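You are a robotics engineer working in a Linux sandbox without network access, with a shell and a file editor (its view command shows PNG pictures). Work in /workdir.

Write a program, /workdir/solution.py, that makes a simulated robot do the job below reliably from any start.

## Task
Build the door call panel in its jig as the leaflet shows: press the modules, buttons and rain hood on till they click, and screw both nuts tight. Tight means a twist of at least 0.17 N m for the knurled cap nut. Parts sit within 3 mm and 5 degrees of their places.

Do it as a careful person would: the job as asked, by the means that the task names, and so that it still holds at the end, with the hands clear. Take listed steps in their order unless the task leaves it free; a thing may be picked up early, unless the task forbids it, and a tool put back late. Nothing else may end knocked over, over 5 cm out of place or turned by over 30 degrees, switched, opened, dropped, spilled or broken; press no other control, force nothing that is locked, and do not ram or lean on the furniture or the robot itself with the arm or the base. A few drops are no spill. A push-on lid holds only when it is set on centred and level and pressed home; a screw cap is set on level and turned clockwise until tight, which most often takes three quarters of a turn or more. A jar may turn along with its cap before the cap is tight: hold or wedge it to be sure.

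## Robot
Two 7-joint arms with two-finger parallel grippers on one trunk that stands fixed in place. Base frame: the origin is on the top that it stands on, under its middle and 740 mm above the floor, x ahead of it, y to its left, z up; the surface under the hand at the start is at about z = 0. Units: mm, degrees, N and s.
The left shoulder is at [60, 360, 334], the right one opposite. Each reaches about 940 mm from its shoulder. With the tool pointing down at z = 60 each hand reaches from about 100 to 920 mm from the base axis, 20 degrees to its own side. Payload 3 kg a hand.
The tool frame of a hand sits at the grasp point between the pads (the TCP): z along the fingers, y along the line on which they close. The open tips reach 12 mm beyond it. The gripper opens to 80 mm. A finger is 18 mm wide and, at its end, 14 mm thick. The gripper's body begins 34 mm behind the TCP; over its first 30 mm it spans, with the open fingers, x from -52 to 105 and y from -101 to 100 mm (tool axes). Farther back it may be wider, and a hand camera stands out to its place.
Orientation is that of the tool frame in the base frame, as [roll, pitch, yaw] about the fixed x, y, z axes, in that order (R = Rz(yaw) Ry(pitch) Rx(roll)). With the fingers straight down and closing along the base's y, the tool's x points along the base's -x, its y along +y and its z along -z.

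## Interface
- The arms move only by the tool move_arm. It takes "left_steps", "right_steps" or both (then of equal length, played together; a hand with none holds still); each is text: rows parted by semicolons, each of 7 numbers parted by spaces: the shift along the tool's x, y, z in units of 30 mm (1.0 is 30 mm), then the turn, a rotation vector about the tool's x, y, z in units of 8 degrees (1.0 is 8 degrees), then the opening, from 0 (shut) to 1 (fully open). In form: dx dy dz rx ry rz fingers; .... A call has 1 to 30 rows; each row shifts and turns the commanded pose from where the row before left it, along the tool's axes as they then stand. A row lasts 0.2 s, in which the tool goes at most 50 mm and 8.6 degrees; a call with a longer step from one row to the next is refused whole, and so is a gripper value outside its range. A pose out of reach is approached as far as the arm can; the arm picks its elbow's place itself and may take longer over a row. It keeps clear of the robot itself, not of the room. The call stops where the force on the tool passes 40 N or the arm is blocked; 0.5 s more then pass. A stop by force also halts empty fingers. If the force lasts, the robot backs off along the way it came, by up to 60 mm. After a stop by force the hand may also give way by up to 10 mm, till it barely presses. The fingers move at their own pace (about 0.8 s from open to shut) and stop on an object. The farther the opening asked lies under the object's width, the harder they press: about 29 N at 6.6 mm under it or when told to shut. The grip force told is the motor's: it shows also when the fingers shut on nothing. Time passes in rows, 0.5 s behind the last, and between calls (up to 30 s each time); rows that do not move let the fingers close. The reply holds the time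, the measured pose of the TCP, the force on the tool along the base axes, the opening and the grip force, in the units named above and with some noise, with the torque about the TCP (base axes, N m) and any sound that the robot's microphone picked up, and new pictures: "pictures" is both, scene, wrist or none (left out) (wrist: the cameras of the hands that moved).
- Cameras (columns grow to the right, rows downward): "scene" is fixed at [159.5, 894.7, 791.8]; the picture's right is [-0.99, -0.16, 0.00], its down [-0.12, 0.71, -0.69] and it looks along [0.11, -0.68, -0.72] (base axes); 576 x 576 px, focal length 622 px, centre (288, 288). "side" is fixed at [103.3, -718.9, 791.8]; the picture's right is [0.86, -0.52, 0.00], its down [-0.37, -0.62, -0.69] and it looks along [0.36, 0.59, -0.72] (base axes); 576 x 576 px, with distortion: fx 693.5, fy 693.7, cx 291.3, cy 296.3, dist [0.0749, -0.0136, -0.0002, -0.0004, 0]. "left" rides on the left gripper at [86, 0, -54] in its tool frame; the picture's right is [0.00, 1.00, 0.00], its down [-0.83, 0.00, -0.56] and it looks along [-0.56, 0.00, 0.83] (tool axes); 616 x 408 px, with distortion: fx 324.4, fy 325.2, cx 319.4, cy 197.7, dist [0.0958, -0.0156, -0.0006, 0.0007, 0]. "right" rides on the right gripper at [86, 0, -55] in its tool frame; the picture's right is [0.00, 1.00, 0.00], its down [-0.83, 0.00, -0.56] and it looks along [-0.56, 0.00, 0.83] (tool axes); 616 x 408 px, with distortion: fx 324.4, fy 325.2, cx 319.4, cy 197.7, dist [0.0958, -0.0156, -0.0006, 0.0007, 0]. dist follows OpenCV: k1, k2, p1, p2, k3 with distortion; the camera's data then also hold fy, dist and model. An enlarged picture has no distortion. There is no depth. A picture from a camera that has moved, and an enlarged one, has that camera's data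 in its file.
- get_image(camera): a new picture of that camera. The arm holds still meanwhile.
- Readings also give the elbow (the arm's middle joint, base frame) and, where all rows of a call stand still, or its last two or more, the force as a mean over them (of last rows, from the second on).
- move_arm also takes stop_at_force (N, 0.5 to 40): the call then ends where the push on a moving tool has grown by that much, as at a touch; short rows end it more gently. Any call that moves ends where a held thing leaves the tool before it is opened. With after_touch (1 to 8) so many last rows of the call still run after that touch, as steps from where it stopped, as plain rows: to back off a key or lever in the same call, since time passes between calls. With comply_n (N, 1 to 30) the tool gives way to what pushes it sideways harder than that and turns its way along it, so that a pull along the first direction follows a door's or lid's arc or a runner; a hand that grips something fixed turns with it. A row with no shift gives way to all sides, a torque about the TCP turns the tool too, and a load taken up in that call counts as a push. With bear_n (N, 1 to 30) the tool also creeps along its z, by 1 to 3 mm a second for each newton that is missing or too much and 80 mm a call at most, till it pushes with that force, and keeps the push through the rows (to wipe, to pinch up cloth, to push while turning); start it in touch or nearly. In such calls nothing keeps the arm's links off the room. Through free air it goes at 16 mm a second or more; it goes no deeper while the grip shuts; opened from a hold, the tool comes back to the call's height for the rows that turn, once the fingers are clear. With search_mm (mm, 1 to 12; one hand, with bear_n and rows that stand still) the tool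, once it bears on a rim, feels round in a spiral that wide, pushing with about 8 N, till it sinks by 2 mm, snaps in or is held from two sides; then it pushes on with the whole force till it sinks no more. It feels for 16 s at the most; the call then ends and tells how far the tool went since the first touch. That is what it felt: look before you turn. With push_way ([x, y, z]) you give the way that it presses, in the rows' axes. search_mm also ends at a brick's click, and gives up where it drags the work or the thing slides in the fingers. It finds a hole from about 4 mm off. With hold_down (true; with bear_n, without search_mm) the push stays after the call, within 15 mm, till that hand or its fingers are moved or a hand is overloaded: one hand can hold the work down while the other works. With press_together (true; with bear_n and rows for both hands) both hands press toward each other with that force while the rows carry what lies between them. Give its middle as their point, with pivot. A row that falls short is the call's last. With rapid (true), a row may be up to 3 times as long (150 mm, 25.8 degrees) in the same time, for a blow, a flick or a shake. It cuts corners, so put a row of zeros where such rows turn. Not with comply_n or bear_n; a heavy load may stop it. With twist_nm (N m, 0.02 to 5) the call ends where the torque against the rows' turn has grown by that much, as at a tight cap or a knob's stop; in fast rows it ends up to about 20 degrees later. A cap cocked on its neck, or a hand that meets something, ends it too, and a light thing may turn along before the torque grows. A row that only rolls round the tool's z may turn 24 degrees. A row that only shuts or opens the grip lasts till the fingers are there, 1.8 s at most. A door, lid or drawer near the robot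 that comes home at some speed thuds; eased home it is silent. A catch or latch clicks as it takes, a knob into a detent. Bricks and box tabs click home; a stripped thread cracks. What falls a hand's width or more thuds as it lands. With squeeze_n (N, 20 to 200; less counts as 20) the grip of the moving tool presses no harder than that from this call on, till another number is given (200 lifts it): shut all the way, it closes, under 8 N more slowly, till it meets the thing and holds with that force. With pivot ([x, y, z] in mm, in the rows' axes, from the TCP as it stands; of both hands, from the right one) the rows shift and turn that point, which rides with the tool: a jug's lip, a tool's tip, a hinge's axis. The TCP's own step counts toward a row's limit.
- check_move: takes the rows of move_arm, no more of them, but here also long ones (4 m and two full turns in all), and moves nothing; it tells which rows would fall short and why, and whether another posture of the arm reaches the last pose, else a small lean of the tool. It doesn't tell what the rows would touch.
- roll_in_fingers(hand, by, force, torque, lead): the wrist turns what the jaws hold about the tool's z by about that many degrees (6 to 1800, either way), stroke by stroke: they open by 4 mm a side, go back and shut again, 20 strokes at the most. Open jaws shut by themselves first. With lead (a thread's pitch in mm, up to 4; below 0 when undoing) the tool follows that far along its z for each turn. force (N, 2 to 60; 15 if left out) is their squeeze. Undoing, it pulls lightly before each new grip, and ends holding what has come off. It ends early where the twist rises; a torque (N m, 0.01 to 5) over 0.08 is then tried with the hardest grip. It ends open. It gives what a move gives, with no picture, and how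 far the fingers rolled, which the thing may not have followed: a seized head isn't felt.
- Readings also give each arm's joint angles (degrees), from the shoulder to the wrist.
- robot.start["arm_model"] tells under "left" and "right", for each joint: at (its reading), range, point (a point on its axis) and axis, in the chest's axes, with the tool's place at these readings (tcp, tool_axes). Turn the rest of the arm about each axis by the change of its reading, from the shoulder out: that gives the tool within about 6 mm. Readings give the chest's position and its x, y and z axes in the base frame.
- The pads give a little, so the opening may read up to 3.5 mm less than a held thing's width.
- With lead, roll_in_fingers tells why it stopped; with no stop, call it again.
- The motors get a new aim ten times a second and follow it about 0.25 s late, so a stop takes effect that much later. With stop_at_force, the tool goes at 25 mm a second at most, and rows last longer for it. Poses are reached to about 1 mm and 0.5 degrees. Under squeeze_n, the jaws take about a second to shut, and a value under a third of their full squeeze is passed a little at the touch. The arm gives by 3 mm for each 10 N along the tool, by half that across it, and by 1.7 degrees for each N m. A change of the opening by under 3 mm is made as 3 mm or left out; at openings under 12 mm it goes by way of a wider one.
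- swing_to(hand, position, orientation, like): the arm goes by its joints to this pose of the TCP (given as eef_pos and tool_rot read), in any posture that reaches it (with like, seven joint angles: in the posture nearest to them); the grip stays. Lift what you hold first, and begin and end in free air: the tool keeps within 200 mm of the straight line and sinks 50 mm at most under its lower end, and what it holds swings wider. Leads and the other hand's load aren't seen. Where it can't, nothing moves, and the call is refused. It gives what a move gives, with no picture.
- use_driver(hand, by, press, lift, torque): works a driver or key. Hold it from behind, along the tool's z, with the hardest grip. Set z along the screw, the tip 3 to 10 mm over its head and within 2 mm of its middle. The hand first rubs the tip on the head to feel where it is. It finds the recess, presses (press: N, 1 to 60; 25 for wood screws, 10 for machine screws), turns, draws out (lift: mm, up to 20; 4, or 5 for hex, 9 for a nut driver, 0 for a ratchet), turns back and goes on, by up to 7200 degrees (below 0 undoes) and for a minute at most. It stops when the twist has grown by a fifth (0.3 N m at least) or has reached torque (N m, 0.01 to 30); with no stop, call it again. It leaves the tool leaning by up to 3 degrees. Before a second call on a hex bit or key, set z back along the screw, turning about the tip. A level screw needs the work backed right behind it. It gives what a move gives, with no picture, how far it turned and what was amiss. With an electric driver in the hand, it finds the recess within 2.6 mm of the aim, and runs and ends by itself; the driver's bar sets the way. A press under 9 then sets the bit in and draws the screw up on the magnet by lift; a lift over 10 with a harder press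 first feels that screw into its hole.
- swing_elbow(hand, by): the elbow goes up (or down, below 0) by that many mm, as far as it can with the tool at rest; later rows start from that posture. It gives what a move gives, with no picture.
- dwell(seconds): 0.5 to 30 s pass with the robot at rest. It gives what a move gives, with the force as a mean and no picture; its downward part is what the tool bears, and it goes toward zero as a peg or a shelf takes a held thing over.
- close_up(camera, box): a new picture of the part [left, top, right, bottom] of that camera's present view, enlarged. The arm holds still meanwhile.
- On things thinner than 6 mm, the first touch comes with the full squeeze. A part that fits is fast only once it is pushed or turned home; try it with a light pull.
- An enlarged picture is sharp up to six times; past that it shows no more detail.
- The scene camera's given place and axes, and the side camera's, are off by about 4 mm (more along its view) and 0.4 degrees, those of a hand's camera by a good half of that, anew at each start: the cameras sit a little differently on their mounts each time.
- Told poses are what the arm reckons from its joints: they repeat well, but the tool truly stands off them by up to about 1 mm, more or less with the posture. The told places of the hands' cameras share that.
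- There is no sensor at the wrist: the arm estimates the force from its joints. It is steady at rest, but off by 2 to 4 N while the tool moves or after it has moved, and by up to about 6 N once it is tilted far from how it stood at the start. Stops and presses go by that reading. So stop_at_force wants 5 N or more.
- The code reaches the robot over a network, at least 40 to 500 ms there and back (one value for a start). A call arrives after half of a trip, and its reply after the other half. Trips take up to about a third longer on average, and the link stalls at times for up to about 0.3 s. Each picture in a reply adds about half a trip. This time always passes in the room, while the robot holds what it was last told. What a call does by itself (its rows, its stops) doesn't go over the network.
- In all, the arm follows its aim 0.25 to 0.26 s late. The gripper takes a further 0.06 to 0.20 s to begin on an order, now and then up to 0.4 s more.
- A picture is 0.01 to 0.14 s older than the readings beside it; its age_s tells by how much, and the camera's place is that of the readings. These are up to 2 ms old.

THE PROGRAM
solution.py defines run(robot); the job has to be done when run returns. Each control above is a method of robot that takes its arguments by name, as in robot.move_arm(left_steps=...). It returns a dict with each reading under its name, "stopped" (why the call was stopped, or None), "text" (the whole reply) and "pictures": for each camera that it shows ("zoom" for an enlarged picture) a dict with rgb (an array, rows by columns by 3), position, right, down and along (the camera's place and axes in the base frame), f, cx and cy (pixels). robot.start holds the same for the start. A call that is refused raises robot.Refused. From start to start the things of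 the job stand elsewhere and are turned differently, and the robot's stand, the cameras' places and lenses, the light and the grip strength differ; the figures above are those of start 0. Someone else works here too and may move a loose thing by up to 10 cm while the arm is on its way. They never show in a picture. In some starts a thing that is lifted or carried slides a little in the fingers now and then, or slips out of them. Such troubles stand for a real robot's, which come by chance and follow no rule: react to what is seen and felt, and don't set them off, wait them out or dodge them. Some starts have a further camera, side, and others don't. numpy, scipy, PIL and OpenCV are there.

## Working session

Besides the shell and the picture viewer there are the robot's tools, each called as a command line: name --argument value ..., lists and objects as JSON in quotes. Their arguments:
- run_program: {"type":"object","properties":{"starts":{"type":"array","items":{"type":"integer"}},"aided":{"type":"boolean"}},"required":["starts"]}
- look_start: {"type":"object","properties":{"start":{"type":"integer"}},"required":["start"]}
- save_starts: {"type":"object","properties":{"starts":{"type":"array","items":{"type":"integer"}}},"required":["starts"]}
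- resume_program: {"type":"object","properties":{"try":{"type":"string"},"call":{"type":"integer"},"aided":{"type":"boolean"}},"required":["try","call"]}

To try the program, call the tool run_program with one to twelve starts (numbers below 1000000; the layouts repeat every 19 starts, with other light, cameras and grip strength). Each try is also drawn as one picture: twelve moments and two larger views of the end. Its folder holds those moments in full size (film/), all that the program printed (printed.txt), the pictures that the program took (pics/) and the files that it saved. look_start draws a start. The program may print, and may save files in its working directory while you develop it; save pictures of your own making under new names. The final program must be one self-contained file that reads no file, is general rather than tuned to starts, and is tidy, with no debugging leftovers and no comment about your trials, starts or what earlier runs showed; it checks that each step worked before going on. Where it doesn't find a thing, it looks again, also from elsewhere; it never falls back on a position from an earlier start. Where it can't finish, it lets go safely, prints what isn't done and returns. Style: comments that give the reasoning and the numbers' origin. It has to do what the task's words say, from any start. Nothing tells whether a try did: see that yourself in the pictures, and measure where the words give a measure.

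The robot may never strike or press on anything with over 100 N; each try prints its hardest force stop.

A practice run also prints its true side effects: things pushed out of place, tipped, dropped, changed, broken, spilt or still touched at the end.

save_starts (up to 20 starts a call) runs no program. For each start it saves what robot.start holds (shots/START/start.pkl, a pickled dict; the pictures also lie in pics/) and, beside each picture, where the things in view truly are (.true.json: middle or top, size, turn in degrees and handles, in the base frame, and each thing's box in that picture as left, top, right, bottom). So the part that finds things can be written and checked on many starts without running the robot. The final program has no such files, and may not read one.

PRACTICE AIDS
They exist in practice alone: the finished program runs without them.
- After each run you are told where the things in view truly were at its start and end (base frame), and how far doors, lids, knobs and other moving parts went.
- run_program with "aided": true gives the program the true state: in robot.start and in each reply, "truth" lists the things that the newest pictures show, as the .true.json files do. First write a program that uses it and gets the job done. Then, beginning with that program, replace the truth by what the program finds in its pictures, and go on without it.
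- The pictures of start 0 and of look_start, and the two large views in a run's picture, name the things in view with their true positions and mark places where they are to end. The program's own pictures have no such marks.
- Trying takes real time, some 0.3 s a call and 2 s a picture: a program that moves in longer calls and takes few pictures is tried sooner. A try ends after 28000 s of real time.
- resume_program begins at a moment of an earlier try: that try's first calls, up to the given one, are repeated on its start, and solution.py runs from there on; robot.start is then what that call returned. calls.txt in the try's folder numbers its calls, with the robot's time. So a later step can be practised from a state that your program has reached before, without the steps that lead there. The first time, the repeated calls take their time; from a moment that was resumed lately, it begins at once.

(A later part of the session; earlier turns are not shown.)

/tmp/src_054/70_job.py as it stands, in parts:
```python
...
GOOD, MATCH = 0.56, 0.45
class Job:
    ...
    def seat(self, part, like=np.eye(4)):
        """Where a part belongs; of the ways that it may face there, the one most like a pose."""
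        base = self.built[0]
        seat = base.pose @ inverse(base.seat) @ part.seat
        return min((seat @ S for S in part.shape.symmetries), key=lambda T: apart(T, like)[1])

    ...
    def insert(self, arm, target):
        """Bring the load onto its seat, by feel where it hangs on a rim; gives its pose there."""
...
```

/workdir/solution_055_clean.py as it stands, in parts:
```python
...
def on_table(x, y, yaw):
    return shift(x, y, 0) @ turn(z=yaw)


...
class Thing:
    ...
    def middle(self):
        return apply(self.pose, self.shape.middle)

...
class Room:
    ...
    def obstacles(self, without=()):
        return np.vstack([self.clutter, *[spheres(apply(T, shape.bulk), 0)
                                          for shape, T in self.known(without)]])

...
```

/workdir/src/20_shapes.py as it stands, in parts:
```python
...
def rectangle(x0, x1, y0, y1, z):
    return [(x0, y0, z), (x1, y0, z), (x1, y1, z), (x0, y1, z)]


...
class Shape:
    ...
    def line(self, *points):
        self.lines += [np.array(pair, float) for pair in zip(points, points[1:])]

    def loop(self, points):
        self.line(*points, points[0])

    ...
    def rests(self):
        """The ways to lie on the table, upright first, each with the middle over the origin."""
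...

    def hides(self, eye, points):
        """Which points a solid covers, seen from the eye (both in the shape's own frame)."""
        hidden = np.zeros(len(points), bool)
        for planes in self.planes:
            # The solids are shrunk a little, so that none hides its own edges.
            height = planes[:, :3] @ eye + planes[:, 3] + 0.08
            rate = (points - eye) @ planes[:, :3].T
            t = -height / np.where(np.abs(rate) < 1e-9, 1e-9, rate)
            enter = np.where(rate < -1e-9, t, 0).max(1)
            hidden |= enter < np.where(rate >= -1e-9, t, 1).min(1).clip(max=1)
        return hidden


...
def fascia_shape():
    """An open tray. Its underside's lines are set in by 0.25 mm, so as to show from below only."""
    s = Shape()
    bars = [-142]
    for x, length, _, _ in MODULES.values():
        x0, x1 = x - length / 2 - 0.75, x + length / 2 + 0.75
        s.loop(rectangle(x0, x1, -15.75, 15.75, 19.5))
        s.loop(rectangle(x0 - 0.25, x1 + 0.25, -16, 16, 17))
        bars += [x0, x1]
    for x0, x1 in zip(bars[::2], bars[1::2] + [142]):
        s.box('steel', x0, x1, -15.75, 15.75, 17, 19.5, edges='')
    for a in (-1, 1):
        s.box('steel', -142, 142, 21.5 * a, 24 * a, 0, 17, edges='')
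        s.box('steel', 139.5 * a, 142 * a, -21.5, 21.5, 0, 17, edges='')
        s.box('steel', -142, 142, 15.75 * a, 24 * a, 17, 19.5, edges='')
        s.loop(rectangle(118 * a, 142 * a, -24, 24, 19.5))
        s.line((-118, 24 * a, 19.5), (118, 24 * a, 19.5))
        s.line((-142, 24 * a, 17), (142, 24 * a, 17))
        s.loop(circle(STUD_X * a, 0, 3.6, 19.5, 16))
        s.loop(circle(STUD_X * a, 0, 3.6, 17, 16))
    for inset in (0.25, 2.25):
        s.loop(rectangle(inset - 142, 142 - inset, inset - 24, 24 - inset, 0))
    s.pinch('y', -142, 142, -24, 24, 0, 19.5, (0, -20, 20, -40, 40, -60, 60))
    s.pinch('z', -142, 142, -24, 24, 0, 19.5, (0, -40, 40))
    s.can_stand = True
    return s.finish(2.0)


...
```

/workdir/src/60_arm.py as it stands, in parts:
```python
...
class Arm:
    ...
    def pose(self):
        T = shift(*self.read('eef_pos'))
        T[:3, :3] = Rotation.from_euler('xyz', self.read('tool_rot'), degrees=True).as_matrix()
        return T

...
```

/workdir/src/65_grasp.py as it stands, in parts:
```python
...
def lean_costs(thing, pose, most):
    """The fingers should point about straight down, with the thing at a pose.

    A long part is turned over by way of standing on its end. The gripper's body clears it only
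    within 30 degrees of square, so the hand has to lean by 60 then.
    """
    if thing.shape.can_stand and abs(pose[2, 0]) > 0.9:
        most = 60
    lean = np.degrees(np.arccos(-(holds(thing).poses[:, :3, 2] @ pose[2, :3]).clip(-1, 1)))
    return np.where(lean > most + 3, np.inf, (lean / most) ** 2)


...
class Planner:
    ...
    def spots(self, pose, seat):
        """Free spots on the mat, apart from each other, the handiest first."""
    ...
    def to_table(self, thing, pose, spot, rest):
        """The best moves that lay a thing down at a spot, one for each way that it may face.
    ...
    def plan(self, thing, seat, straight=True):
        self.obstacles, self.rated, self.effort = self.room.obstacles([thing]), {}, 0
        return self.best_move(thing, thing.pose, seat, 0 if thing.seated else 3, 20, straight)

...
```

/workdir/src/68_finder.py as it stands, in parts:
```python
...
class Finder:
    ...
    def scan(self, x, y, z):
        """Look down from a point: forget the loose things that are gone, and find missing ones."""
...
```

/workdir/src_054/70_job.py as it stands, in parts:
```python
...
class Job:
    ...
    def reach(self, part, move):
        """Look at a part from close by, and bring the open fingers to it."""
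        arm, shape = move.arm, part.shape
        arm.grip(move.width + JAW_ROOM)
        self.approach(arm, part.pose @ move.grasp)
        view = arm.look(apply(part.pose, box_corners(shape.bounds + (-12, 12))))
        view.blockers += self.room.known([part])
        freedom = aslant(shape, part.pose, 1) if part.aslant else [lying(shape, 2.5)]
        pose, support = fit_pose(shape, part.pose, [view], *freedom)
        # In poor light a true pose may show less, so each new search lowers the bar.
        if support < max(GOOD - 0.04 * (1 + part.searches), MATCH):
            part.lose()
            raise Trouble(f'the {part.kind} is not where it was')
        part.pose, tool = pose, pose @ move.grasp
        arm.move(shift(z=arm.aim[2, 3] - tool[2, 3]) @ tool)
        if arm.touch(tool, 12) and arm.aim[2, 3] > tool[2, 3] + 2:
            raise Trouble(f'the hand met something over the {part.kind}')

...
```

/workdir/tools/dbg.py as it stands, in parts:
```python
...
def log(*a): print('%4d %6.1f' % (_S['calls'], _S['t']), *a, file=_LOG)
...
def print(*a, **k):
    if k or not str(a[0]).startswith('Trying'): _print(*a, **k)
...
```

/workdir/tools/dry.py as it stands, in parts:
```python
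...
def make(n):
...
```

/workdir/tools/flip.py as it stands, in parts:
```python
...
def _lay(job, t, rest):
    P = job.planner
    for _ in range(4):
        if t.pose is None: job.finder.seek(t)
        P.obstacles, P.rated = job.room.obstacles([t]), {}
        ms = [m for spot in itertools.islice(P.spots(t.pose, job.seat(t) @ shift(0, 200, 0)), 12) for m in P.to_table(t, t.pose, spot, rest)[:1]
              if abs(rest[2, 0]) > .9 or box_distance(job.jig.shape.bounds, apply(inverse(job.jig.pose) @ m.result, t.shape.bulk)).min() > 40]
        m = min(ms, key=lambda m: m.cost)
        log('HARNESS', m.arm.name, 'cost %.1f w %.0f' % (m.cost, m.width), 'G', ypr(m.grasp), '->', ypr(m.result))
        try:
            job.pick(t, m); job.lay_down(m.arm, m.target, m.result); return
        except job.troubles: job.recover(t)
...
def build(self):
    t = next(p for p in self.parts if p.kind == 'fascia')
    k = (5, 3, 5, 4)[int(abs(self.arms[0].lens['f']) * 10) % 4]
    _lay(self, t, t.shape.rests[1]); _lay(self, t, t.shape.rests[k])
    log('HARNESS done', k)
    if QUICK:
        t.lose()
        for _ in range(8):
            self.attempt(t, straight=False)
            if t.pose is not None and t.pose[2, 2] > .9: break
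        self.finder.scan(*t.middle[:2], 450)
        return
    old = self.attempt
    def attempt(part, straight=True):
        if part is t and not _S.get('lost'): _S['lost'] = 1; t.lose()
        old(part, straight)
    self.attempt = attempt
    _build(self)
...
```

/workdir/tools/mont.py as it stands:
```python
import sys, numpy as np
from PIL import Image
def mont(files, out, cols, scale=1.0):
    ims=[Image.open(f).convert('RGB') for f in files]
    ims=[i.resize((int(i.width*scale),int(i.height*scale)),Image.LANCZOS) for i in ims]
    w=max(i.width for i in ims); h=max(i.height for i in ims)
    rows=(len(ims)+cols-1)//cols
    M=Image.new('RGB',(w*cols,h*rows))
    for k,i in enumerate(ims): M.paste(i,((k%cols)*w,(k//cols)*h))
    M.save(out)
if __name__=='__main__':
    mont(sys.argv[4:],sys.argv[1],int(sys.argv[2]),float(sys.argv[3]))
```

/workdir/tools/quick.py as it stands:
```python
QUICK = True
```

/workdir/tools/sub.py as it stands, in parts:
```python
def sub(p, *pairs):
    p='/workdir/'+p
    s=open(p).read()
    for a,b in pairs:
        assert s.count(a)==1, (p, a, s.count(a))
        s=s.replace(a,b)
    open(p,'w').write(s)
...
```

```bash
cd /workdir; for n in 4200 4201 4202 4203; do echo == $n; awk '/HARNESS/{p=1} p' runs/056_start$n/log.txt | grep -v -E "identify|random_route" | cut -c1-200 | head -34; done
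```

```text
== 4200
  76  110.0 HARNESS left cost 2.3 w 48 G 34.4 0.0 19.5 180.0 -30.0 0.0 -> 445.1 168.4 142.0 60.0 90.0 0.0
  92  138.3   fit reach fascia sup 0.92 by [-0.57 -0.83 -0.15 -0.02 -0.01 0.02] 459.0 156.4 -0.3 -0.0 0.1 97.2
  96  146.5     grip l z 19.5 F [1.2, 0.6, 0.7] M [-0.3, 0.0, 0.11] o 47.9 33.2 
 106  159.5   fit view_load fascia sup 0.72 by [-0.14 -0.05 -0.01 -0.18 0.09 -0.02] 
 109  167.1   lower -0.58
 111  171.4 HARNESS left cost 3.4 w 48 G -5.6 0.0 0.0 0.0 30.0 0.0 -> 490.0 400.0 19.5 180.0 0.0 180.0
 121  186.0   fit reach fascia sup 0.59 by [0.10 -0.09 -1.02 0.02 0.02 0.05] 445.2 168.4 141.0 -166.3 90.0 133.8
 125  198.2     grip l z 146.7 F [-0.7, -0.1, -0.8] M [-0.13, 0.29, 0.14] o 47.9 33.2 
 136  212.5   fit view_load fascia sup 0.63 by [-2.33 0.14 6.36 0.08 -0.38 0.03] 
 139  220.1   lower 0.38
 141  222.7 HARNESS done 5
 155  239.0   inspect fascia 0.68 guess 484.6 400.9 -0.6 0.0 0.1 -0.0 now 490.6 400.9 20.0 -179.9 0.1 180.0 [[491.0, 401.0, 10.0], 180.0, 180]
 155  239.0 PLAN fascia cpu 37 left cost 7.7 w 48 lean 30/-60 G -5.6 0.0 0.0 0.0 30.0 0.0 -> 454.9 151.6 142.0 -120.0 90.0 0.0
 161  259.1   fit reach fascia sup 0.73 by [0.67 0.16 0.35 -0.06 0.26 0.05] 489.9 400.7 20.3 -180.0 0.4 -180.0
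 165  266.6     grip l z 20.8 F [-2.1, 0.8, 2.2] M [-0.23, -0.57, 0.1] o 47.9 33.0 
 175  280.3   fit view_load fascia sup 0.69 by [0.41 0.03 5.60 -0.11 0.50 -0.07] 
 178  287.9   lower -0.85
 180  292.1 PLAN fascia cpu 43 right cost 7.7 w 48 lean 60/-30 G -65.6 0.0 19.5 180.0 30.0 180.0 -> 450.0 140.0 0.0 0.0 0.0 60.0
 199  333.0   fit reach fascia sup 0.36 by [0.38 -1.09 0.22 -0.10 -0.06 -0.51] 455.3 150.5 142.2 179.8 89.9 -60.8
 199  333.0 TROUBLE the fascia is not where it was
 260  443.4   inspect fascia 0.72 guess 482.7 30.6 -0.2 0.0 0.1 96.4 now 482.2 31.5 3.2 -1.3 -0.1 96.5 [[483.0, 30.0, 10.0], 96.0, 0]
 260  443.4 PLAN fascia cpu 55
 260  443.4 TROUBLE no way is found to move the fascia
 302  527.3   inspect fascia 0.78 guess 481.7 31.8 0.4 -0.0 0.0 96.6 now 482.0 31.6 2.0 -0.4 -0.2 96.5 [[483.0, 30.0, 10.0], 96.0, 0]
 302  527.3 PLAN fascia cpu 66
 302  527.3 TROUBLE no way is found to move the fascia
 373  676.2   inspect fascia 0.76 guess 483.2 25.1 27.8 178.3 -0.1 -82.8 now 481.8 31.2 2.1 -0.5 -0.0 96.5 [[483.0, 30.0, 10.0], 96.0, 0]
 373  676.2 PLAN fascia cpu 80
 373  676.2 TROUBLE no way is found to move the fascia
 415  760.4   inspect fascia 0.73 guess 481.5 31.9 0.4 0.0 0.0 96.5 now 482.0 31.3 2.1 -0.6 -0.2 96.5 [[483.0, 30.0, 10.0], 96.0, 0]
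 415  760.4 PLAN fascia cpu 94
 415  760.4 TROUBLE no way is found to move the fascia
 454  844.1   inspect fascia 0.73 guess 481.8 31.9 0.2 -0.0 0.0 96.5 now 482.0 31.3 2.3 -0.8 -0.1 96.5 [[483.0, 30.0, 10.0], 96.0, 0]
 454  844.1 PLAN fascia cpu 107
== 4201
  66  108.7 HARNESS right cost 4.2 w 48 G 52.4 0.0 23.0 180.0 -30.0 0.0 -> 185.1 -228.4 142.0 -60.0 90.0 0.0
  73  121.6   fit reach fascia sup 0.87 by [1.45 -1.28 -0.06 0.09 -0.01 -0.07] 471.1 118.4 0.1 0.0 0.2 -90.7
  77  130.0     grip r z 23.2 F [-0.1, 0.6, 0.4] M [-0.02, 0.04, 0.06] o 47.9 32.2 
  86  143.0   fit view_load fascia sup 0.72 by [0.42 -0.08 0.40 0.18 -0.23 0.05] 
  89  151.2   lower -0.58
== 4202
  70  102.3 HARNESS right cost 2.5 w 48 G -65.6 0.0 19.5 180.0 -30.0 0.0 -> 320.2 240.0 142.0 -0.0 90.0 0.0
  78  116.4   fit reach fascia sup 0.92 by [0.39 -0.38 -0.00 0.01 -0.00 -0.00] 457.6 118.1 -0.2 0.0 0.1 -91.9
  82  124.9     grip r z 19.5 F [0.1, -0.3, 2.2] M [0.23, -0.08, -0.16] o 47.9 33.1 
  93  139.8   fit view_load fascia sup 0.75 by [0.01 0.11 0.01 0.14 -0.13 0.21] 
  96  148.0   lower -0.89
  98  152.0 HARNESS right cost 5.8 w 48 G -9.7 0.0 0.0 0.0 45.0 0.0 -> 470.0 -520.0 19.5 -180.0 0.0 -150.0
 110  169.0   fit reach fascia sup 0.61 by [-0.45 -0.84 -0.46 -0.04 -0.00 0.42] 319.8 239.2 141.5 -86.1 90.0 -85.7
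 114  181.0     grip r z 151.3 F [0.3, 3.1, 1.7] M [-0.21, 0.11, -0.23] o 47.9 33.0 
 123  192.8   fit view_load fascia sup 0.72 by [-0.06 0.05 0.78 0.19 0.43 0.09] 
 126  200.5   lower 0.03
 128  203.5 HARNESS done 5
 142  220.5   inspect fascia 0.61 guess 466.0 -522.4 -0.0 0.0 0.1 30.0 now 470.4 -520.0 20.4 179.0 0.2 -150.1 [[471.0, -519.0, 10.0], -150.0, 180]
 142  220.5 PLAN fascia cpu 32 right cost 7.1 w 48 lean 30/-60 G -5.6 0.0 0.0 0.0 30.0 0.0 -> 470.0 -529.8 142.0 -90.0 90.0 0.0
 148  238.5   fit reach fascia sup 0.76 by [0.36 -0.41 -0.14 0.33 0.05 0.08] 469.9 -519.8 20.2 179.4 0.2 -150.0
 152  246.4     grip r z 20.1 F [-0.1, -0.5, 0.8] M [0.09, -0.07, 0.03] o 47.6 33.1 
 161  258.0   fit view_load fascia sup 0.70 by [-0.47 0.07 0.05 0.01 0.10 0.27] 
 164  265.5   lower -0.84
 166  269.8 PLAN fascia cpu 37 right cost 8.1 w 48 lean 60/-30 G -65.6 0.0 19.5 180.0 30.0 180.0 -> 590.0 -460.0 0.0 0.0 0.0 -90.0
 174  284.0   fit reach fascia sup 0.43 by [-0.06 -1.69 -0.01 0.01 0.00 -0.35] 469.9 -531.4 142.0 1.0 90.0 90.7
 174  284.0 TROUBLE the fascia is not where it was
 200  315.7   inspect fascia 0.16 guess 495.8 -556.1 28.0 7.4 -2.7 -87.2
 209  335.7   inspect fascia 0.11 guess 638.1 -643.8 61.1 -19.2 3.0 52.7
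 219  357.2   inspect fascia 0.14 guess 507.5 -655.7 57.4 -172.6 1.6 -80.3
 256  431.4   fit chart_mat leaflet sup 0.92 by [-4.07 -1.62 3.86 -0.06 0.04 0.33] 645.9 -1.6 3.9 -0.0 -0.1 -97.7
 310  517.6   fit chart_mat leaflet sup 0.88 by [0.60 -1.67 3.02 -0.06 -0.10 0.29] 645.6 -1.7 3.0 0.1 -0.0 -97.7
 412  703.4   inspect fascia 0.32 guess 387.8 10.3 33.2 -178.0 0.2 -89.1
 449  783.5   inspect fascia 0.28 guess 375.2 -28.4 35.3 -91.2 2.6 87.1
 472  838.3   inspect fascia 0.26 guess 385.5 -60.3 35.0 -175.3 -5.2 -89.9
 472  838.3 TROUBLE the fascia is not found
 482  867.4 END cpu 115
== 4203
  61   89.3 HARNESS left cost 2.7 w 48 G -5.6 0.0 19.5 180.0 -30.0 0.0 -> 465.1 471.6 142.0 -60.0 90.0 0.0
  78  120.0   fit reach fascia sup 0.92 by [0.23 -0.53 0.38 -0.03 -0.01 -0.12] 434.8 273.3 0.3 -0.0 -0.1 -88.1
  82  128.0     grip l z 19.6 F [-0.9, -0.9, 0.3] M [0.11, 0.1, 0.04] o 47.7 34.0 
  91  140.9   fit view_load fascia sup 0.67 by [-0.58 -0.03 0.25 -0.09 -0.36 0.19] 
  94  148.4   lower -0.57
  96  152.6 HARNESS left cost 3.4 w 48 G -65.6 0.0 0.0 0.0 -30.0 180.0 -> 410.0 620.0 19.5 -180.0 0.0 -150.0
 105  164.3   fit reach fascia sup 0.35 by [-0.06 -0.20 0.09 -0.06 0.04 0.25] 465.1 471.4 142.1 180.0 89.9 -119.8
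 105  164.3 TROUBLE the fascia is not where it was
 122  182.5   inspect fascia 0.24 guess 472.8 482.5 0.1 0.0 -0.0 58.4 now 472.8 482.5 0.1 0.0 -0.0 58.4
 141  215.3   inspect fascia 0.21 guess 679.2 735.8 53.9 -118.1 -3.8 141.0 now 472.8 482.5 0.1 0.0 -0.0 58.4
 151  237.2   inspect fascia 0.18 guess 623.3 710.6 21.0 -15.7 -5.1 -179.5 now 472.8 482.5 0.1 0.0 -0.0 58.4
 161  258.9   inspect fascia 0.19 guess 656.1 703.7 71.6 -99.3 -9.7 -176.6 now 472.8 482.5 0.1 0.0 -0.0 58.4
 171  281.8   inspect fascia 0.24 guess 472.8 482.5 0.1 0.0 -0.0 58.4 now 472.8 482.5 0.1 0.0 -0.0 58.4
 200  339.7   fit chart_mat leaflet sup 0.92 by [-0.19 -0.88 -0.44 -0.01 -0.03 0.47] 644.8 364.1 -0.4 0.0 -0.0 -97.5
 255  427.2   fit chart_mat leaflet sup 0.81 by [-1.61 -0.37 2.03 -0.02 -0.13 0.49] 643.4 364.6 2.0 0.1 0.0 -97.5
 300  494.3   inspect fascia 0.28 guess 344.0 249.7 38.1 -86.3 -1.3 89.9
 309  514.0   inspect fascia 0.29 guess 324.6 290.3 40.1 -96.8 0.1 -91.4
 319  536.4   inspect fascia 0.16 guess 23.2 402.7 77.9 -152.8 -2.3 85.0
```

```bash
cd /workdir; python3 tools/mont.py /tmp/m.png 3 0.8 runs/056_start4200/o0121_reach* runs/056_start4200/o0199_reach* runs/056_start4202/o0110_reach* runs/056_start4202/o0174_reach* runs/056_start4203/o0105_reach* runs/056_start4200/o0175_view_load*; cat src/50_chain.py | sed -n 1,60p
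```

```text
# ---------------------------------------------------------------------------------------------
# The robot's kinematics and bulk. Obstacles are rows of (x, y, z, radius). Sizes that the robot's
# data sheet lacks are measured in the pictures of its own cameras.
# ---------------------------------------------------------------------------------------------

DOWN = turn(y=180)      # fingers down, closing along y
TIP = 12.0              # how far the fingertips reach beyond the TCP


def spheres(points, radius):
    points = np.asarray(points, float)
    return np.concatenate([points, np.broadcast_to(radius, points.shape[:-1])[..., None]], -1)


def hand_boxes(gap, stroke=0.0):
    """The hand as boxes in the tool frame, n x 3 x (low, high). The first six are the fingers,
    on their way from a gap to one that is wider by the stroke; the last is the wrist."""
    g, h = gap / 2, (gap + stroke) / 2
    finger = [(9, h + 14, -6, TIP), (10.5, h + 20, -12, -6), (11, h + 27, -34, -12)]
    boxes = [[(-x, x), sorted((g * side, y * side)), (z0, z1)]
             for x, y, z0, z1 in finger for side in (-1, 1)]
    return np.array(boxes + [
        [(-20, 20), (-102, 102), (-100, -34)], [(-32, 32), (-82, 82), (-100, -60)],   # body
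        [(0, 108), (-22, 22), (-90, -60)], [(77, 98), (-22, 22), (-60, -47)],         # camera
        [(-53, 0), (-16, 16), (-80, -42)], [(-50, 50), (-50, 50), (-170, -100)]])     # plug, wrist


def box_corners(boxes):
    return np.array([corner for box in boxes for corner in itertools.product(*box)])


def box_distance(boxes, points):
    """Distance of each point from the nearest box; 0 inside one."""
    outside = np.abs(points[..., None, :] - boxes.mean(2)) - np.ptp(boxes, axis=2) / 2
    return np.sqrt(np.square(np.maximum(outside, 0)).sum(-1).min(-1))


def sphere_gap(own, others):
    """The least gap between each set of own spheres (n x m x 4) and the others (k x 4)."""
    if not len(others):
        return np.full(len(own), np.inf)
    gaps = cdist(own[..., :3].reshape(-1, 3), others[:, :3]) - others[:, 3]
    return (gaps.min(1).reshape(own.shape[:2]) - own[..., 3]).min(1)


class Chain:
    """One arm, built from robot.start['arm_model']. All methods take many postures at once."""

    def __init__(self, model, chest):
        self.at = np.array(model['at'])
        self.low, self.high = np.array(model['range']).T
        self.points = np.array(model['point']) + chest
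        self.axes = np.array(model['axis']) / np.linalg.norm(model['axis'], axis=1)[:, None]
        self.tool = shift(*(np.array(model['tcp']) + chest))
        self.tool[:3, :3] = Rotation.from_matrix(np.array(model['tool_axes']).T).as_matrix()
        self.shoulder = self.points[0]
        self.cross = np.cross(np.eye(3), self.axes[:, None])
```

View /tmp/m.png

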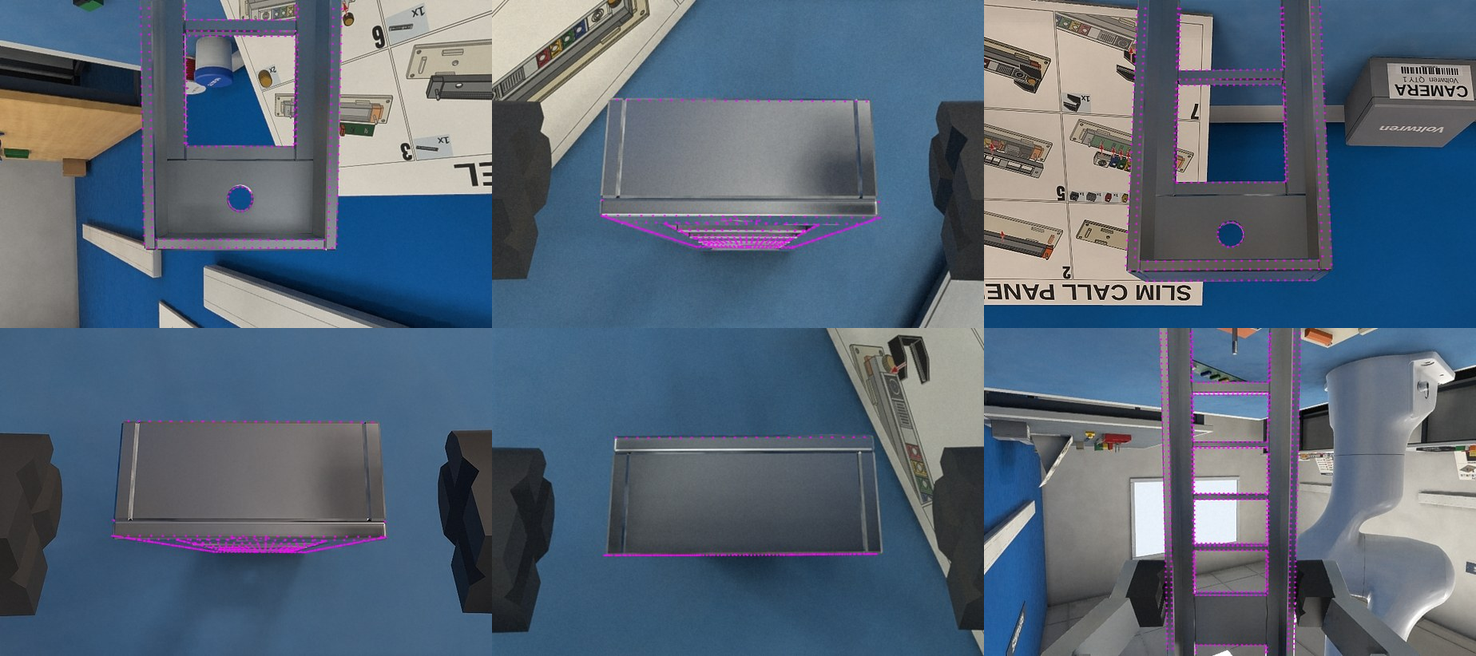

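```bash
cd /workdir/tools; cat > /tmp/e.py <<'E'
from sub import *
sub('src/20_shapes.py',
("""    def hides(self, eye, points):""","""    def stands(self, pose):
        return self.can_stand and abs(pose[2, 0]) > 0.9

    def hides(self, eye, points):"""),
("""        s.loop(rectangle(118 * a, 142 * a, -24, 24, 19.5))
""","""        s.loop(rectangle(118 * a, 142 * a, -24, 24, 19.5))
        for y in (-24, 24):
            s.line((142 * a, y, 0), (142 * a, y, 19.5))
"""))
sub('src/65_grasp.py',("""    if thing.shape.can_stand and abs(pose[2, 0]) > 0.9:
        most = 60
""","""    most = 60 if thing.shape.stands(pose) else most
"""))
sub('src/70_job.py',("""        # In poor light a true pose may show less, so each new search lowers the bar.
        if support < max(GOOD - 0.04 * (1 + part.searches), MATCH):
""","""        # In poor light a true pose may show less, so each new search lowers the bar. Of a part that
        # stands on its end, most edges run toward the camera and cannot be found.
        bar = max(GOOD - 0.04 * (1 + part.searches), MATCH)
        if support < (bar / 2 if shape.stands(pose) else bar):
"""))
sub('tools/flip.py',("200, 0)), 12)","200, 0)), 25)"),("        self.finder.scan(*t.middle[:2], 450)\n","        if t.pose is not None: self.finder.scan(*t.middle[:2], 450)\n"),
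("        m = min(ms, key","        if not ms: return log('HARNESS no move')\n        m = min(ms, key"),
("    k = (5, 3, 5, 4)[int(abs(self.arms[0].lens['f']) * 10) % 4]\n","    k = (5, 3, 5, 4)[int(abs(self.arms[0].lens['f']) * 10) % 4]; log('HARNESS k', k)\n"))
E
python3 - < /tmp/e.py
cat > /tmp/t3.py <<'E'
import sys; sys.path.insert(0,'/workdir/tools')
from dry import *
r,job=make(4201); t=next(p for p in job.parts if p.kind=='fascia'); P=job.planner
t.pose=on_table(191,-220,-60)@t.shape.rests[1]
for k in (3,4,5):
    P.obstacles,P.rated=job.room.obstacles([t]),{}
    print(k,[(round(m.cost,1),round(m.width)) for spot in itertools.islice(P.spots(t.pose, job.seat(t)), 25) for m in P.to_table(t,t.pose,spot,t.shape.rests[k])[:1]])
m=P.plan(t,job.seat(t)); print(m.cost,m.result)
E
python3 /tmp/t3.py; cd ..; tools/mk2.sh tools/dbg.py tools/flip.py tools/quick.py
```

```text
3 [(np.float64(3.9), 20), (np.float64(1.8), 20), (np.float64(3.3), 20), (np.float64(1.8), 20), (np.float64(4.5), 20), (np.float64(5.0), 20), (np.float64(2.3), 20), (np.float64(2.3), 20), (np.float64(2.3), 20), (np.float64(2.3), 20), (np.float64(2.3), 20), (np.float64(2.3), 20), (np.float64(2.3), 20), (np.float64(2.3), 20), (np.float64(2.3), 20), (np.float64(2.3), 20), (np.float64(2.3), 20), (np.float64(2.3), 20), (np.float64(2.3), 20), (np.float64(1.8), 20)]
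4 []
5 [(np.float64(6.3), 48), (np.float64(6.8), 48), (np.float64(6.3), 48), (np.float64(6.3), 48), (np.float64(6.3), 48), (np.float64(6.3), 48), (np.float64(6.3), 48), (np.float64(6.3), 48), (np.float64(6.3), 48), (np.float64(6.3), 48), (np.float64(6.3), 48), (np.float64(6.3), 48), (np.float64(6.3), 48)]
4.7778164184007 [[  0.   -0.5   0.9 461.6]
 [  0.    0.9   0.5 -64.9]
 [ -1.    0.    0.  142. ]
 [  0.    0.    0.    1. ]]
```

run_program --starts '[4200,4202,4203,4204,4205,4206]' --aided true

```text
start 4200: the program ran to its end; ended at 721 s after 404 calls; force stops 0; side effects: none; picture: runs/057_start4200/film.png
truly, at the start (base frame, mm): panel backplate middle [339.0, 197.0, 21.0], turned -95.0 degrees; long bus board middle [246.0, 518.0, 9.0], turned -19.0 degrees; panel fascia middle [460.0, 156.0, 10.0], turned 97.0 degrees; camera module middle [120.0, -23.0, 13.0], turned 123.0 degrees; speaker module middle [339.0, -88.0, 13.0], turned 51.0 degrees; red flat button middle [372.0, -188.0, 9.0], turned -35.0 degrees; yellow flat button middle [92.0, -154.0, 9.0], turned -126.0 degrees; green flat button middle [485.0, -287.0, 9.0], turned -26.0 degrees; blue flat button middle [305.0, -252.0, 9.0], turned -57.0 degrees; reader module middle [238.0, -162.0, 13.0], turned -54.0 degrees; knurled cap nut middle [238.0, -37.0, 7.0], turned 98.0 degrees; knurled cap nut middle [280.0, -95.0, 7.0], turned 159.0 degrees; rain hood middle [455.0, -220.0, 17.0], turned 174.0 degrees; sealed screw tub middle [696.0, -350.0, 32.0], turned -86.0 degrees; leaflet middle [642.0, 131.0, 133.0], turned -98.0 degrees; wire reel middle [686.0, -460.0, 24.0], turned -83.0 degrees
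truly, at the end (base frame, mm): panel backplate middle [339.0, 197.0, 21.0], turned -95.0 degrees; long bus board middle [246.0, 518.0, 9.0], turned -19.0 degrees; panel fascia middle [451.0, 121.0, 10.0], turned 90.0 degrees; camera module middle [120.0, -23.0, 13.0], turned 123.0 degrees; speaker module middle [339.0, -88.0, 13.0], turned 51.0 degrees; red flat button middle [372.0, -188.0, 9.0], turned -35.0 degrees; yellow flat button middle [92.0, -154.0, 9.0], turned -126.0 degrees; green flat button middle [485.0, -287.0, 9.0], turned -26.0 degrees; blue flat button middle [305.0, -252.0, 9.0], turned -57.0 degrees; reader module middle [238.0, -162.0, 13.0], turned -54.0 degrees; knurled cap nut middle [238.0, -37.0, 7.0], turned 98.0 degrees; knurled cap nut middle [280.0, -95.0, 7.0], turned 159.0 degrees; rain hood middle [455.0, -220.0, 17.0], turned 174.0 degrees
Not done: backplate, board, camera, speaker, red, yellow, green, blue, reader, fascia, nut, nut, hood.

start 4202: the program ran to its end; ended at 344 s after 203 calls; force stops 0; side effects: none; picture: runs/057_start4202/film.png
truly, at the start (base frame, mm): panel backplate middle [388.0, 16.0, 21.0], turned -90.0 degrees; long bus board middle [171.0, 201.0, 9.0], turned 59.0 degrees; panel fascia middle [457.0, 119.0, 10.0], turned -92.0 degrees; camera module middle [445.0, -127.0, 13.0], turned 9.0 degrees; speaker module middle [191.0, -313.0, 13.0], turned 113.0 degrees; red flat button middle [467.0, -310.0, 9.0], turned 70.0 degrees; yellow flat button middle [385.0, -396.0, 9.0], turned -102.0 degrees; green flat button middle [172.0, -235.0, 9.0], turned -17.0 degrees; blue flat button middle [365.0, -215.0, 9.0], turned -162.0 degrees; reader module middle [486.0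, -393.0, 13.0], turned 55.0 degrees; knurled cap nut middle [349.0, -313.0, 7.0], turned 65.0 degrees; knurled cap nut middle [441.0, -234.0, 7.0], turned 109.0 degrees; rain hood middle [247.0, -526.0, 17.0], turned -85.0 degrees; leaflet middle [645.0, -1.0, 133.0], turned -98.0 degrees; sealed screw tub middle [696.0, -550.0, 32.0], turned -86.0 degrees; wire reel middle [686.0, -660.0, 24.0], turned -83.0 degrees
truly, at the end (base frame, mm): panel backplate middle [388.0, 16.0, 21.0], turned -90.0 degrees; long bus board middle [171.0, 201.0, 9.0], turned 59.0 degrees; panel fascia middle [590.0, -459.0, 10.0], turned -90.0 degrees; camera module middle [445.0, -127.0, 13.0], turned 9.0 degrees; speaker module middle [191.0, -313.0, 13.0], turned 113.0 degrees; red flat button middle [467.0, -310.0, 9.0], turned 70.0 degrees; yellow flat button middle [385.0, -396.0, 9.0], turned -102.0 degrees; green flat button middle [172.0, -235.0, 9.0], turned -17.0 degrees; blue flat button middle [365.0, -215.0, 9.0], turned -162.0 degrees; reader module middle [486.0, -393.0, 13.0], turned 55.0 degrees; knurled cap nut middle [349.0, -313.0, 7.0], turned 65.0 degrees; knurled cap nut middle [441.0, -234.0, 7.0], turned 109.0 degrees; rain hood middle [247.0, -526.0, 17.0], turned -85.0 degrees
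Not done: backplate, board, camera, speaker, red, yellow, green, blue, reader, fascia, nut, nut, hood.

start 4203: the program ran to its end; ended at 1760 s after 938 calls; force stops 0; side effects: none; picture: runs/057_start4203/film.png
truly, at the start (base frame, mm): panel backplate middle [356.0, 270.0, 21.0], turned -88.0 degrees; long bus board middle [169.0, 540.0, 9.0], turned -116.0 degrees; panel fascia middle [435.0, 274.0, 10.0], turned -88.0 degrees; camera module middle [513.0, -26.0, 13.0], turned 7.0 degrees; speaker module middle [205.0, -93.0, 13.0], turned -92.0 degrees; red flat button middle [155.0, 136.0, 9.0], turned -134.0 degrees; yellow flat button middle [440.0, -92.0, 9.0], turned 38.0 degrees; green flat button middle [517.0, 101.0, 9.0], turned 161.0 degrees; blue flat button middle [142.0, 36.0, 9.0], turned 104.0 degrees; reader module middle [407.0, 65.0, 13.0], turned -173.0 degrees; knurled cap nut middle [38.0, -77.0, 7.0], turned 84.0 degrees; knurled cap nut middle [373.0, 7.0, 7.0], turned 46.0 degrees; rain hood middle [415.0, -176.0, 17.0], turned 96.0 degrees; leaflet middle [643.0, 364.0, 133.0], turned -97.0 degrees; sealed screw tub middle [696.0, -250.0, 32.0], turned -86.0 degrees; wire reel middle [686.0, -360.0, 24.0], turned -83.0 degrees
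truly, at the end (base frame, mm): panel backplate middle [357.0, 273.0, 21.0], turned -87.0 degrees; long bus board middle [169.0, 540.0, 9.0], turned -116.0 degrees; panel fascia middle [550.0, -222.0, 10.0], turned 90.0 degrees; camera module middle [513.0, -26.0, 13.0], turned 7.0 degrees; speaker module middle [205.0, -93.0, 13.0], turned -92.0 degrees; red flat button middle [155.0, 136.0, 9.0], turned -134.0 degrees; yellow flat button middle [440.0, -92.0, 9.0], turned 38.0 degrees; green flat button middle [517.0, 101.0, 9.0], turned 161.0 degrees; blue flat button middle [142.0, 36.0, 9.0], turned 104.0 degrees; reader module middle [407.0, 65.0, 13.0], turned -173.0 degrees; knurled cap nut middle [38.0, -77.0, 7.0], turned 84.0 degrees; knurled cap nut middle [373.0, 7.0, 7.0], turned 46.0 degrees; rain hood middle [415.0, -176.0, 17.0], turned 96.0 degrees
Not done: backplate, board, camera, speaker, red, yellow, green, blue, reader, fascia, nut, nut, hood.

start 4204: the program ran to its end; ended at 1177 s after 634 calls; force stops 0; side effects: none; picture: runs/057_start4204/film.png
truly, at the start (base frame, mm): panel backplate middle [359.0, 318.0, 21.0], turned -81.0 degrees; long bus board middle [277.0, 593.0, 9.0], turned 48.0 degrees; panel fascia middle [468.0, 442.0, 10.0], turned -88.0 degrees; camera module middle [505.0, -20.0, 13.0], turned -48.0 degrees; speaker module middle [295.0, -129.0, 13.0], turned 125.0 degrees; red flat button middle [102.0, 202.0, 9.0], turned 68.0 degrees; yellow flat button middle [129.0, 64.0, 9.0], turned -22.0 degrees; green flat button middle [442.0, 224.0, 9.0], turned 42.0 degrees; blue flat button middle [381.0, 113.0, 9.0], turned 149.0 degrees; reader module middle [277.0, -266.0,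 13.0], turned 7.0 degrees; knurled cap nut middle [417.0, -231.0, 7.0], turned -146.0 degrees; knurled cap nut middle [220.0, 25.0, 7.0], turned -175.0 degrees; rain hood middle [343.0, -39.0, 17.0], turned -37.0 degrees; sealed screw tub middle [696.0, -250.0, 32.0], turned -86.0 degrees; leaflet middle [646.0, 265.0, 133.0], turned -91.0 degrees; wire reel middle [686.0, -360.0, 24.0], turned -83.0 degrees
truly, at the end (base frame, mm): panel backplate middle [359.0, 318.0, 21.0], turned -81.0 degrees; long bus board middle [277.0, 593.0, 9.0], turned 48.0 degrees; panel fascia middle [471.0, 501.0, 142.0], turned -161.0 degrees; camera module middle [505.0, -20.0, 13.0], turned -48.0 degrees; speaker module middle [295.0, -129.0, 13.0], turned 125.0 degrees; red flat button middle [102.0, 202.0, 9.0], turned 68.0 degrees; yellow flat button middle [129.0, 64.0, 9.0], turned -22.0 degrees; green flat button middle [442.0, 224.0, 9.0], turned 42.0 degrees; blue flat button middle [381.0, 113.0, 9.0], turned 149.0 degrees; reader module middle [277.0, -266.0, 13.0], turned 7.0 degrees; knurled cap nut middle [417.0, -231.0, 7.0], turned -146.0 degrees; knurled cap nut middle [220.0, 25.0, 7.0], turned -175.0 degrees; rain hood middle [343.0, -39.0, 17.0], turned -37.0 degrees
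Giving up: the fascia is not found.
Not done: backplate, board, camera, speaker, red, yellow, green, blue, reader, fascia, nut, nut, hood.

start 4205: the program ran to its end; ended at 477 s after 284 calls; force stops 0; side effects: none; picture: runs/057_start4205/film.png
truly, at the start (base frame, mm): panel backplate middle [344.0, 181.0, 21.0], turned -88.0 degrees; long bus board middle [357.0, 591.0, 9.0], turned 127.0 degrees; panel fascia middle [439.0, 266.0, 10.0], turned 87.0 degrees; camera module middle [300.0, -125.0, 13.0], turned 167.0 degrees; speaker module middle [400.0, -5.0, 13.0], turned -120.0 degrees; red flat button middle [246.0, -73.0, 9.0], turned 115.0 degrees; yellow flat button middle [304.0, -58.0, 9.0], turned -18.0 degrees; green flat button middle [368.0, -145.0, 9.0], turned 98.0 degrees; blue flat button middle [493.0, -303.0, 9.0], turned 34.0 degrees; reader module middle [187.0, -62.0, 13.0], turned 76.0 degrees; knurled cap nut middle [374.0, -213.0, 7.0], turned -174.0 degrees; knurled cap nut middle [454.0, 47.0, 7.0], turned 1.0 degrees; rain hood middle [450.0, -201.0, 17.0], turned 116.0 degrees; leaflet middle [655.0, 157.0, 133.0], turned -83.0 degrees; sealed screw tub middle [696.0, -350.0, 32.0], turned -86.0 degrees; wire reel middle [686.0, -460.0, 24.0], turned -83.0 degrees
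truly, at the end (base frame, mm): panel backplate middle [344.0, 181.0, 21.0], turned -88.0 degrees; long bus board middle [357.0, 591.0, 9.0], turned 127.0 degrees; panel fascia middle [610.0, -221.0, 10.0], turned 90.0 degrees; camera module middle [300.0, -125.0, 13.0], turned 167.0 degrees; speaker module middle [400.0, -5.0, 13.0], turned -120.0 degrees; red flat button middle [246.0, -73.0, 9.0], turned 115.0 degrees; yellow flat button middle [304.0, -58.0, 9.0], turned -18.0 degrees; green flat button middle [368.0, -145.0, 9.0], turned 98.0 degrees; blue flat button middle [493.0, -303.0, 9.0], turned 34.0 degrees; reader module middle [187.0, -62.0, 13.0], turned 76.0 degrees; knurled cap nut middle [374.0, -213.0, 7.0], turned -174.0 degrees; knurled cap nut middle [454.0, 47.0, 7.0], turned 1.0 degrees; rain hood middle [450.0, -201.0, 17.0], turned 116.0 degrees
Not done: backplate, board, camera, speaker, red, yellow, green, blue, reader, fascia, nut, nut, hood.

start 4206: the program ran to its end; ended at 668 s after 392 calls; force stops 0; side effects: none; picture: runs/057_start4206/film.png
truly, at the start (base frame, mm): panel backplate middle [353.0, 278.0, 21.0], turned 97.0 degrees; long bus board middle [418.0, 579.0, 9.0], turned 92.0 degrees; panel fascia middle [437.0, 223.0, 10.0], turned -89.0 degrees; camera module middle [299.0, -210.0, 13.0], turned 178.0 degrees; speaker module middle [407.0, -58.0, 13.0], turned 160.0 degrees; red flat button middle [158.0, -120.0, 9.0], turned -129.0 degrees; yellow flat button middle [327.0, 71.0, 9.0], turned 134.0 degrees; green flat button middle [176.0, 105.0, 9.0], turned -99.0 degrees; blue flat button middle [548.0, -178.0, 9.0], turned 93.0 degrees; reader module middle [470.0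, -39.0, 13.0], turned -141.0 degrees; knurled cap nut middle [320.0, -55.0, 7.0], turned -62.0 degrees; knurled cap nut middle [404.0, 6.0, 7.0], turned 153.0 degrees; rain hood middle [97.0, 118.0, 17.0], turned -168.0 degrees; leaflet middle [629.0, 262.0, 133.0], turned -76.0 degrees; sealed screw tub middle [696.0, -300.0, 32.0], turned -86.0 degrees; wire reel middle [686.0, -410.0, 24.0], turned -83.0 degrees
truly, at the end (base frame, mm): panel backplate middle [353.0, 278.0, 21.0], turned 97.0 degrees; long bus board middle [418.0, 579.0, 9.0], turned 92.0 degrees; panel fascia middle [570.0, -319.0, 10.0], turned -120.0 degrees; camera module middle [299.0, -210.0, 13.0], turned 178.0 degrees; speaker module middle [407.0, -58.0, 13.0], turned 160.0 degrees; red flat button middle [158.0, -120.0, 9.0], turned -129.0 degrees; yellow flat button middle [327.0, 71.0, 9.0], turned 134.0 degrees; green flat button middle [176.0, 105.0, 9.0], turned -99.0 degrees; blue flat button middle [548.0, -178.0, 9.0], turned 93.0 degrees; reader module middle [470.0, -39.0, 13.0], turned -141.0 degrees; knurled cap nut middle [320.0, -55.0, 7.0], turned -62.0 degrees; knurled cap nut middle [404.0, 6.0, 7.0], turned 153.0 degrees; rain hood middle [97.0, 118.0, 17.0], turned -168.0 degrees
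Not done: backplate, board, camera, speaker, red, yellow, green, blue, reader, fascia, nut, nut, hood.
```

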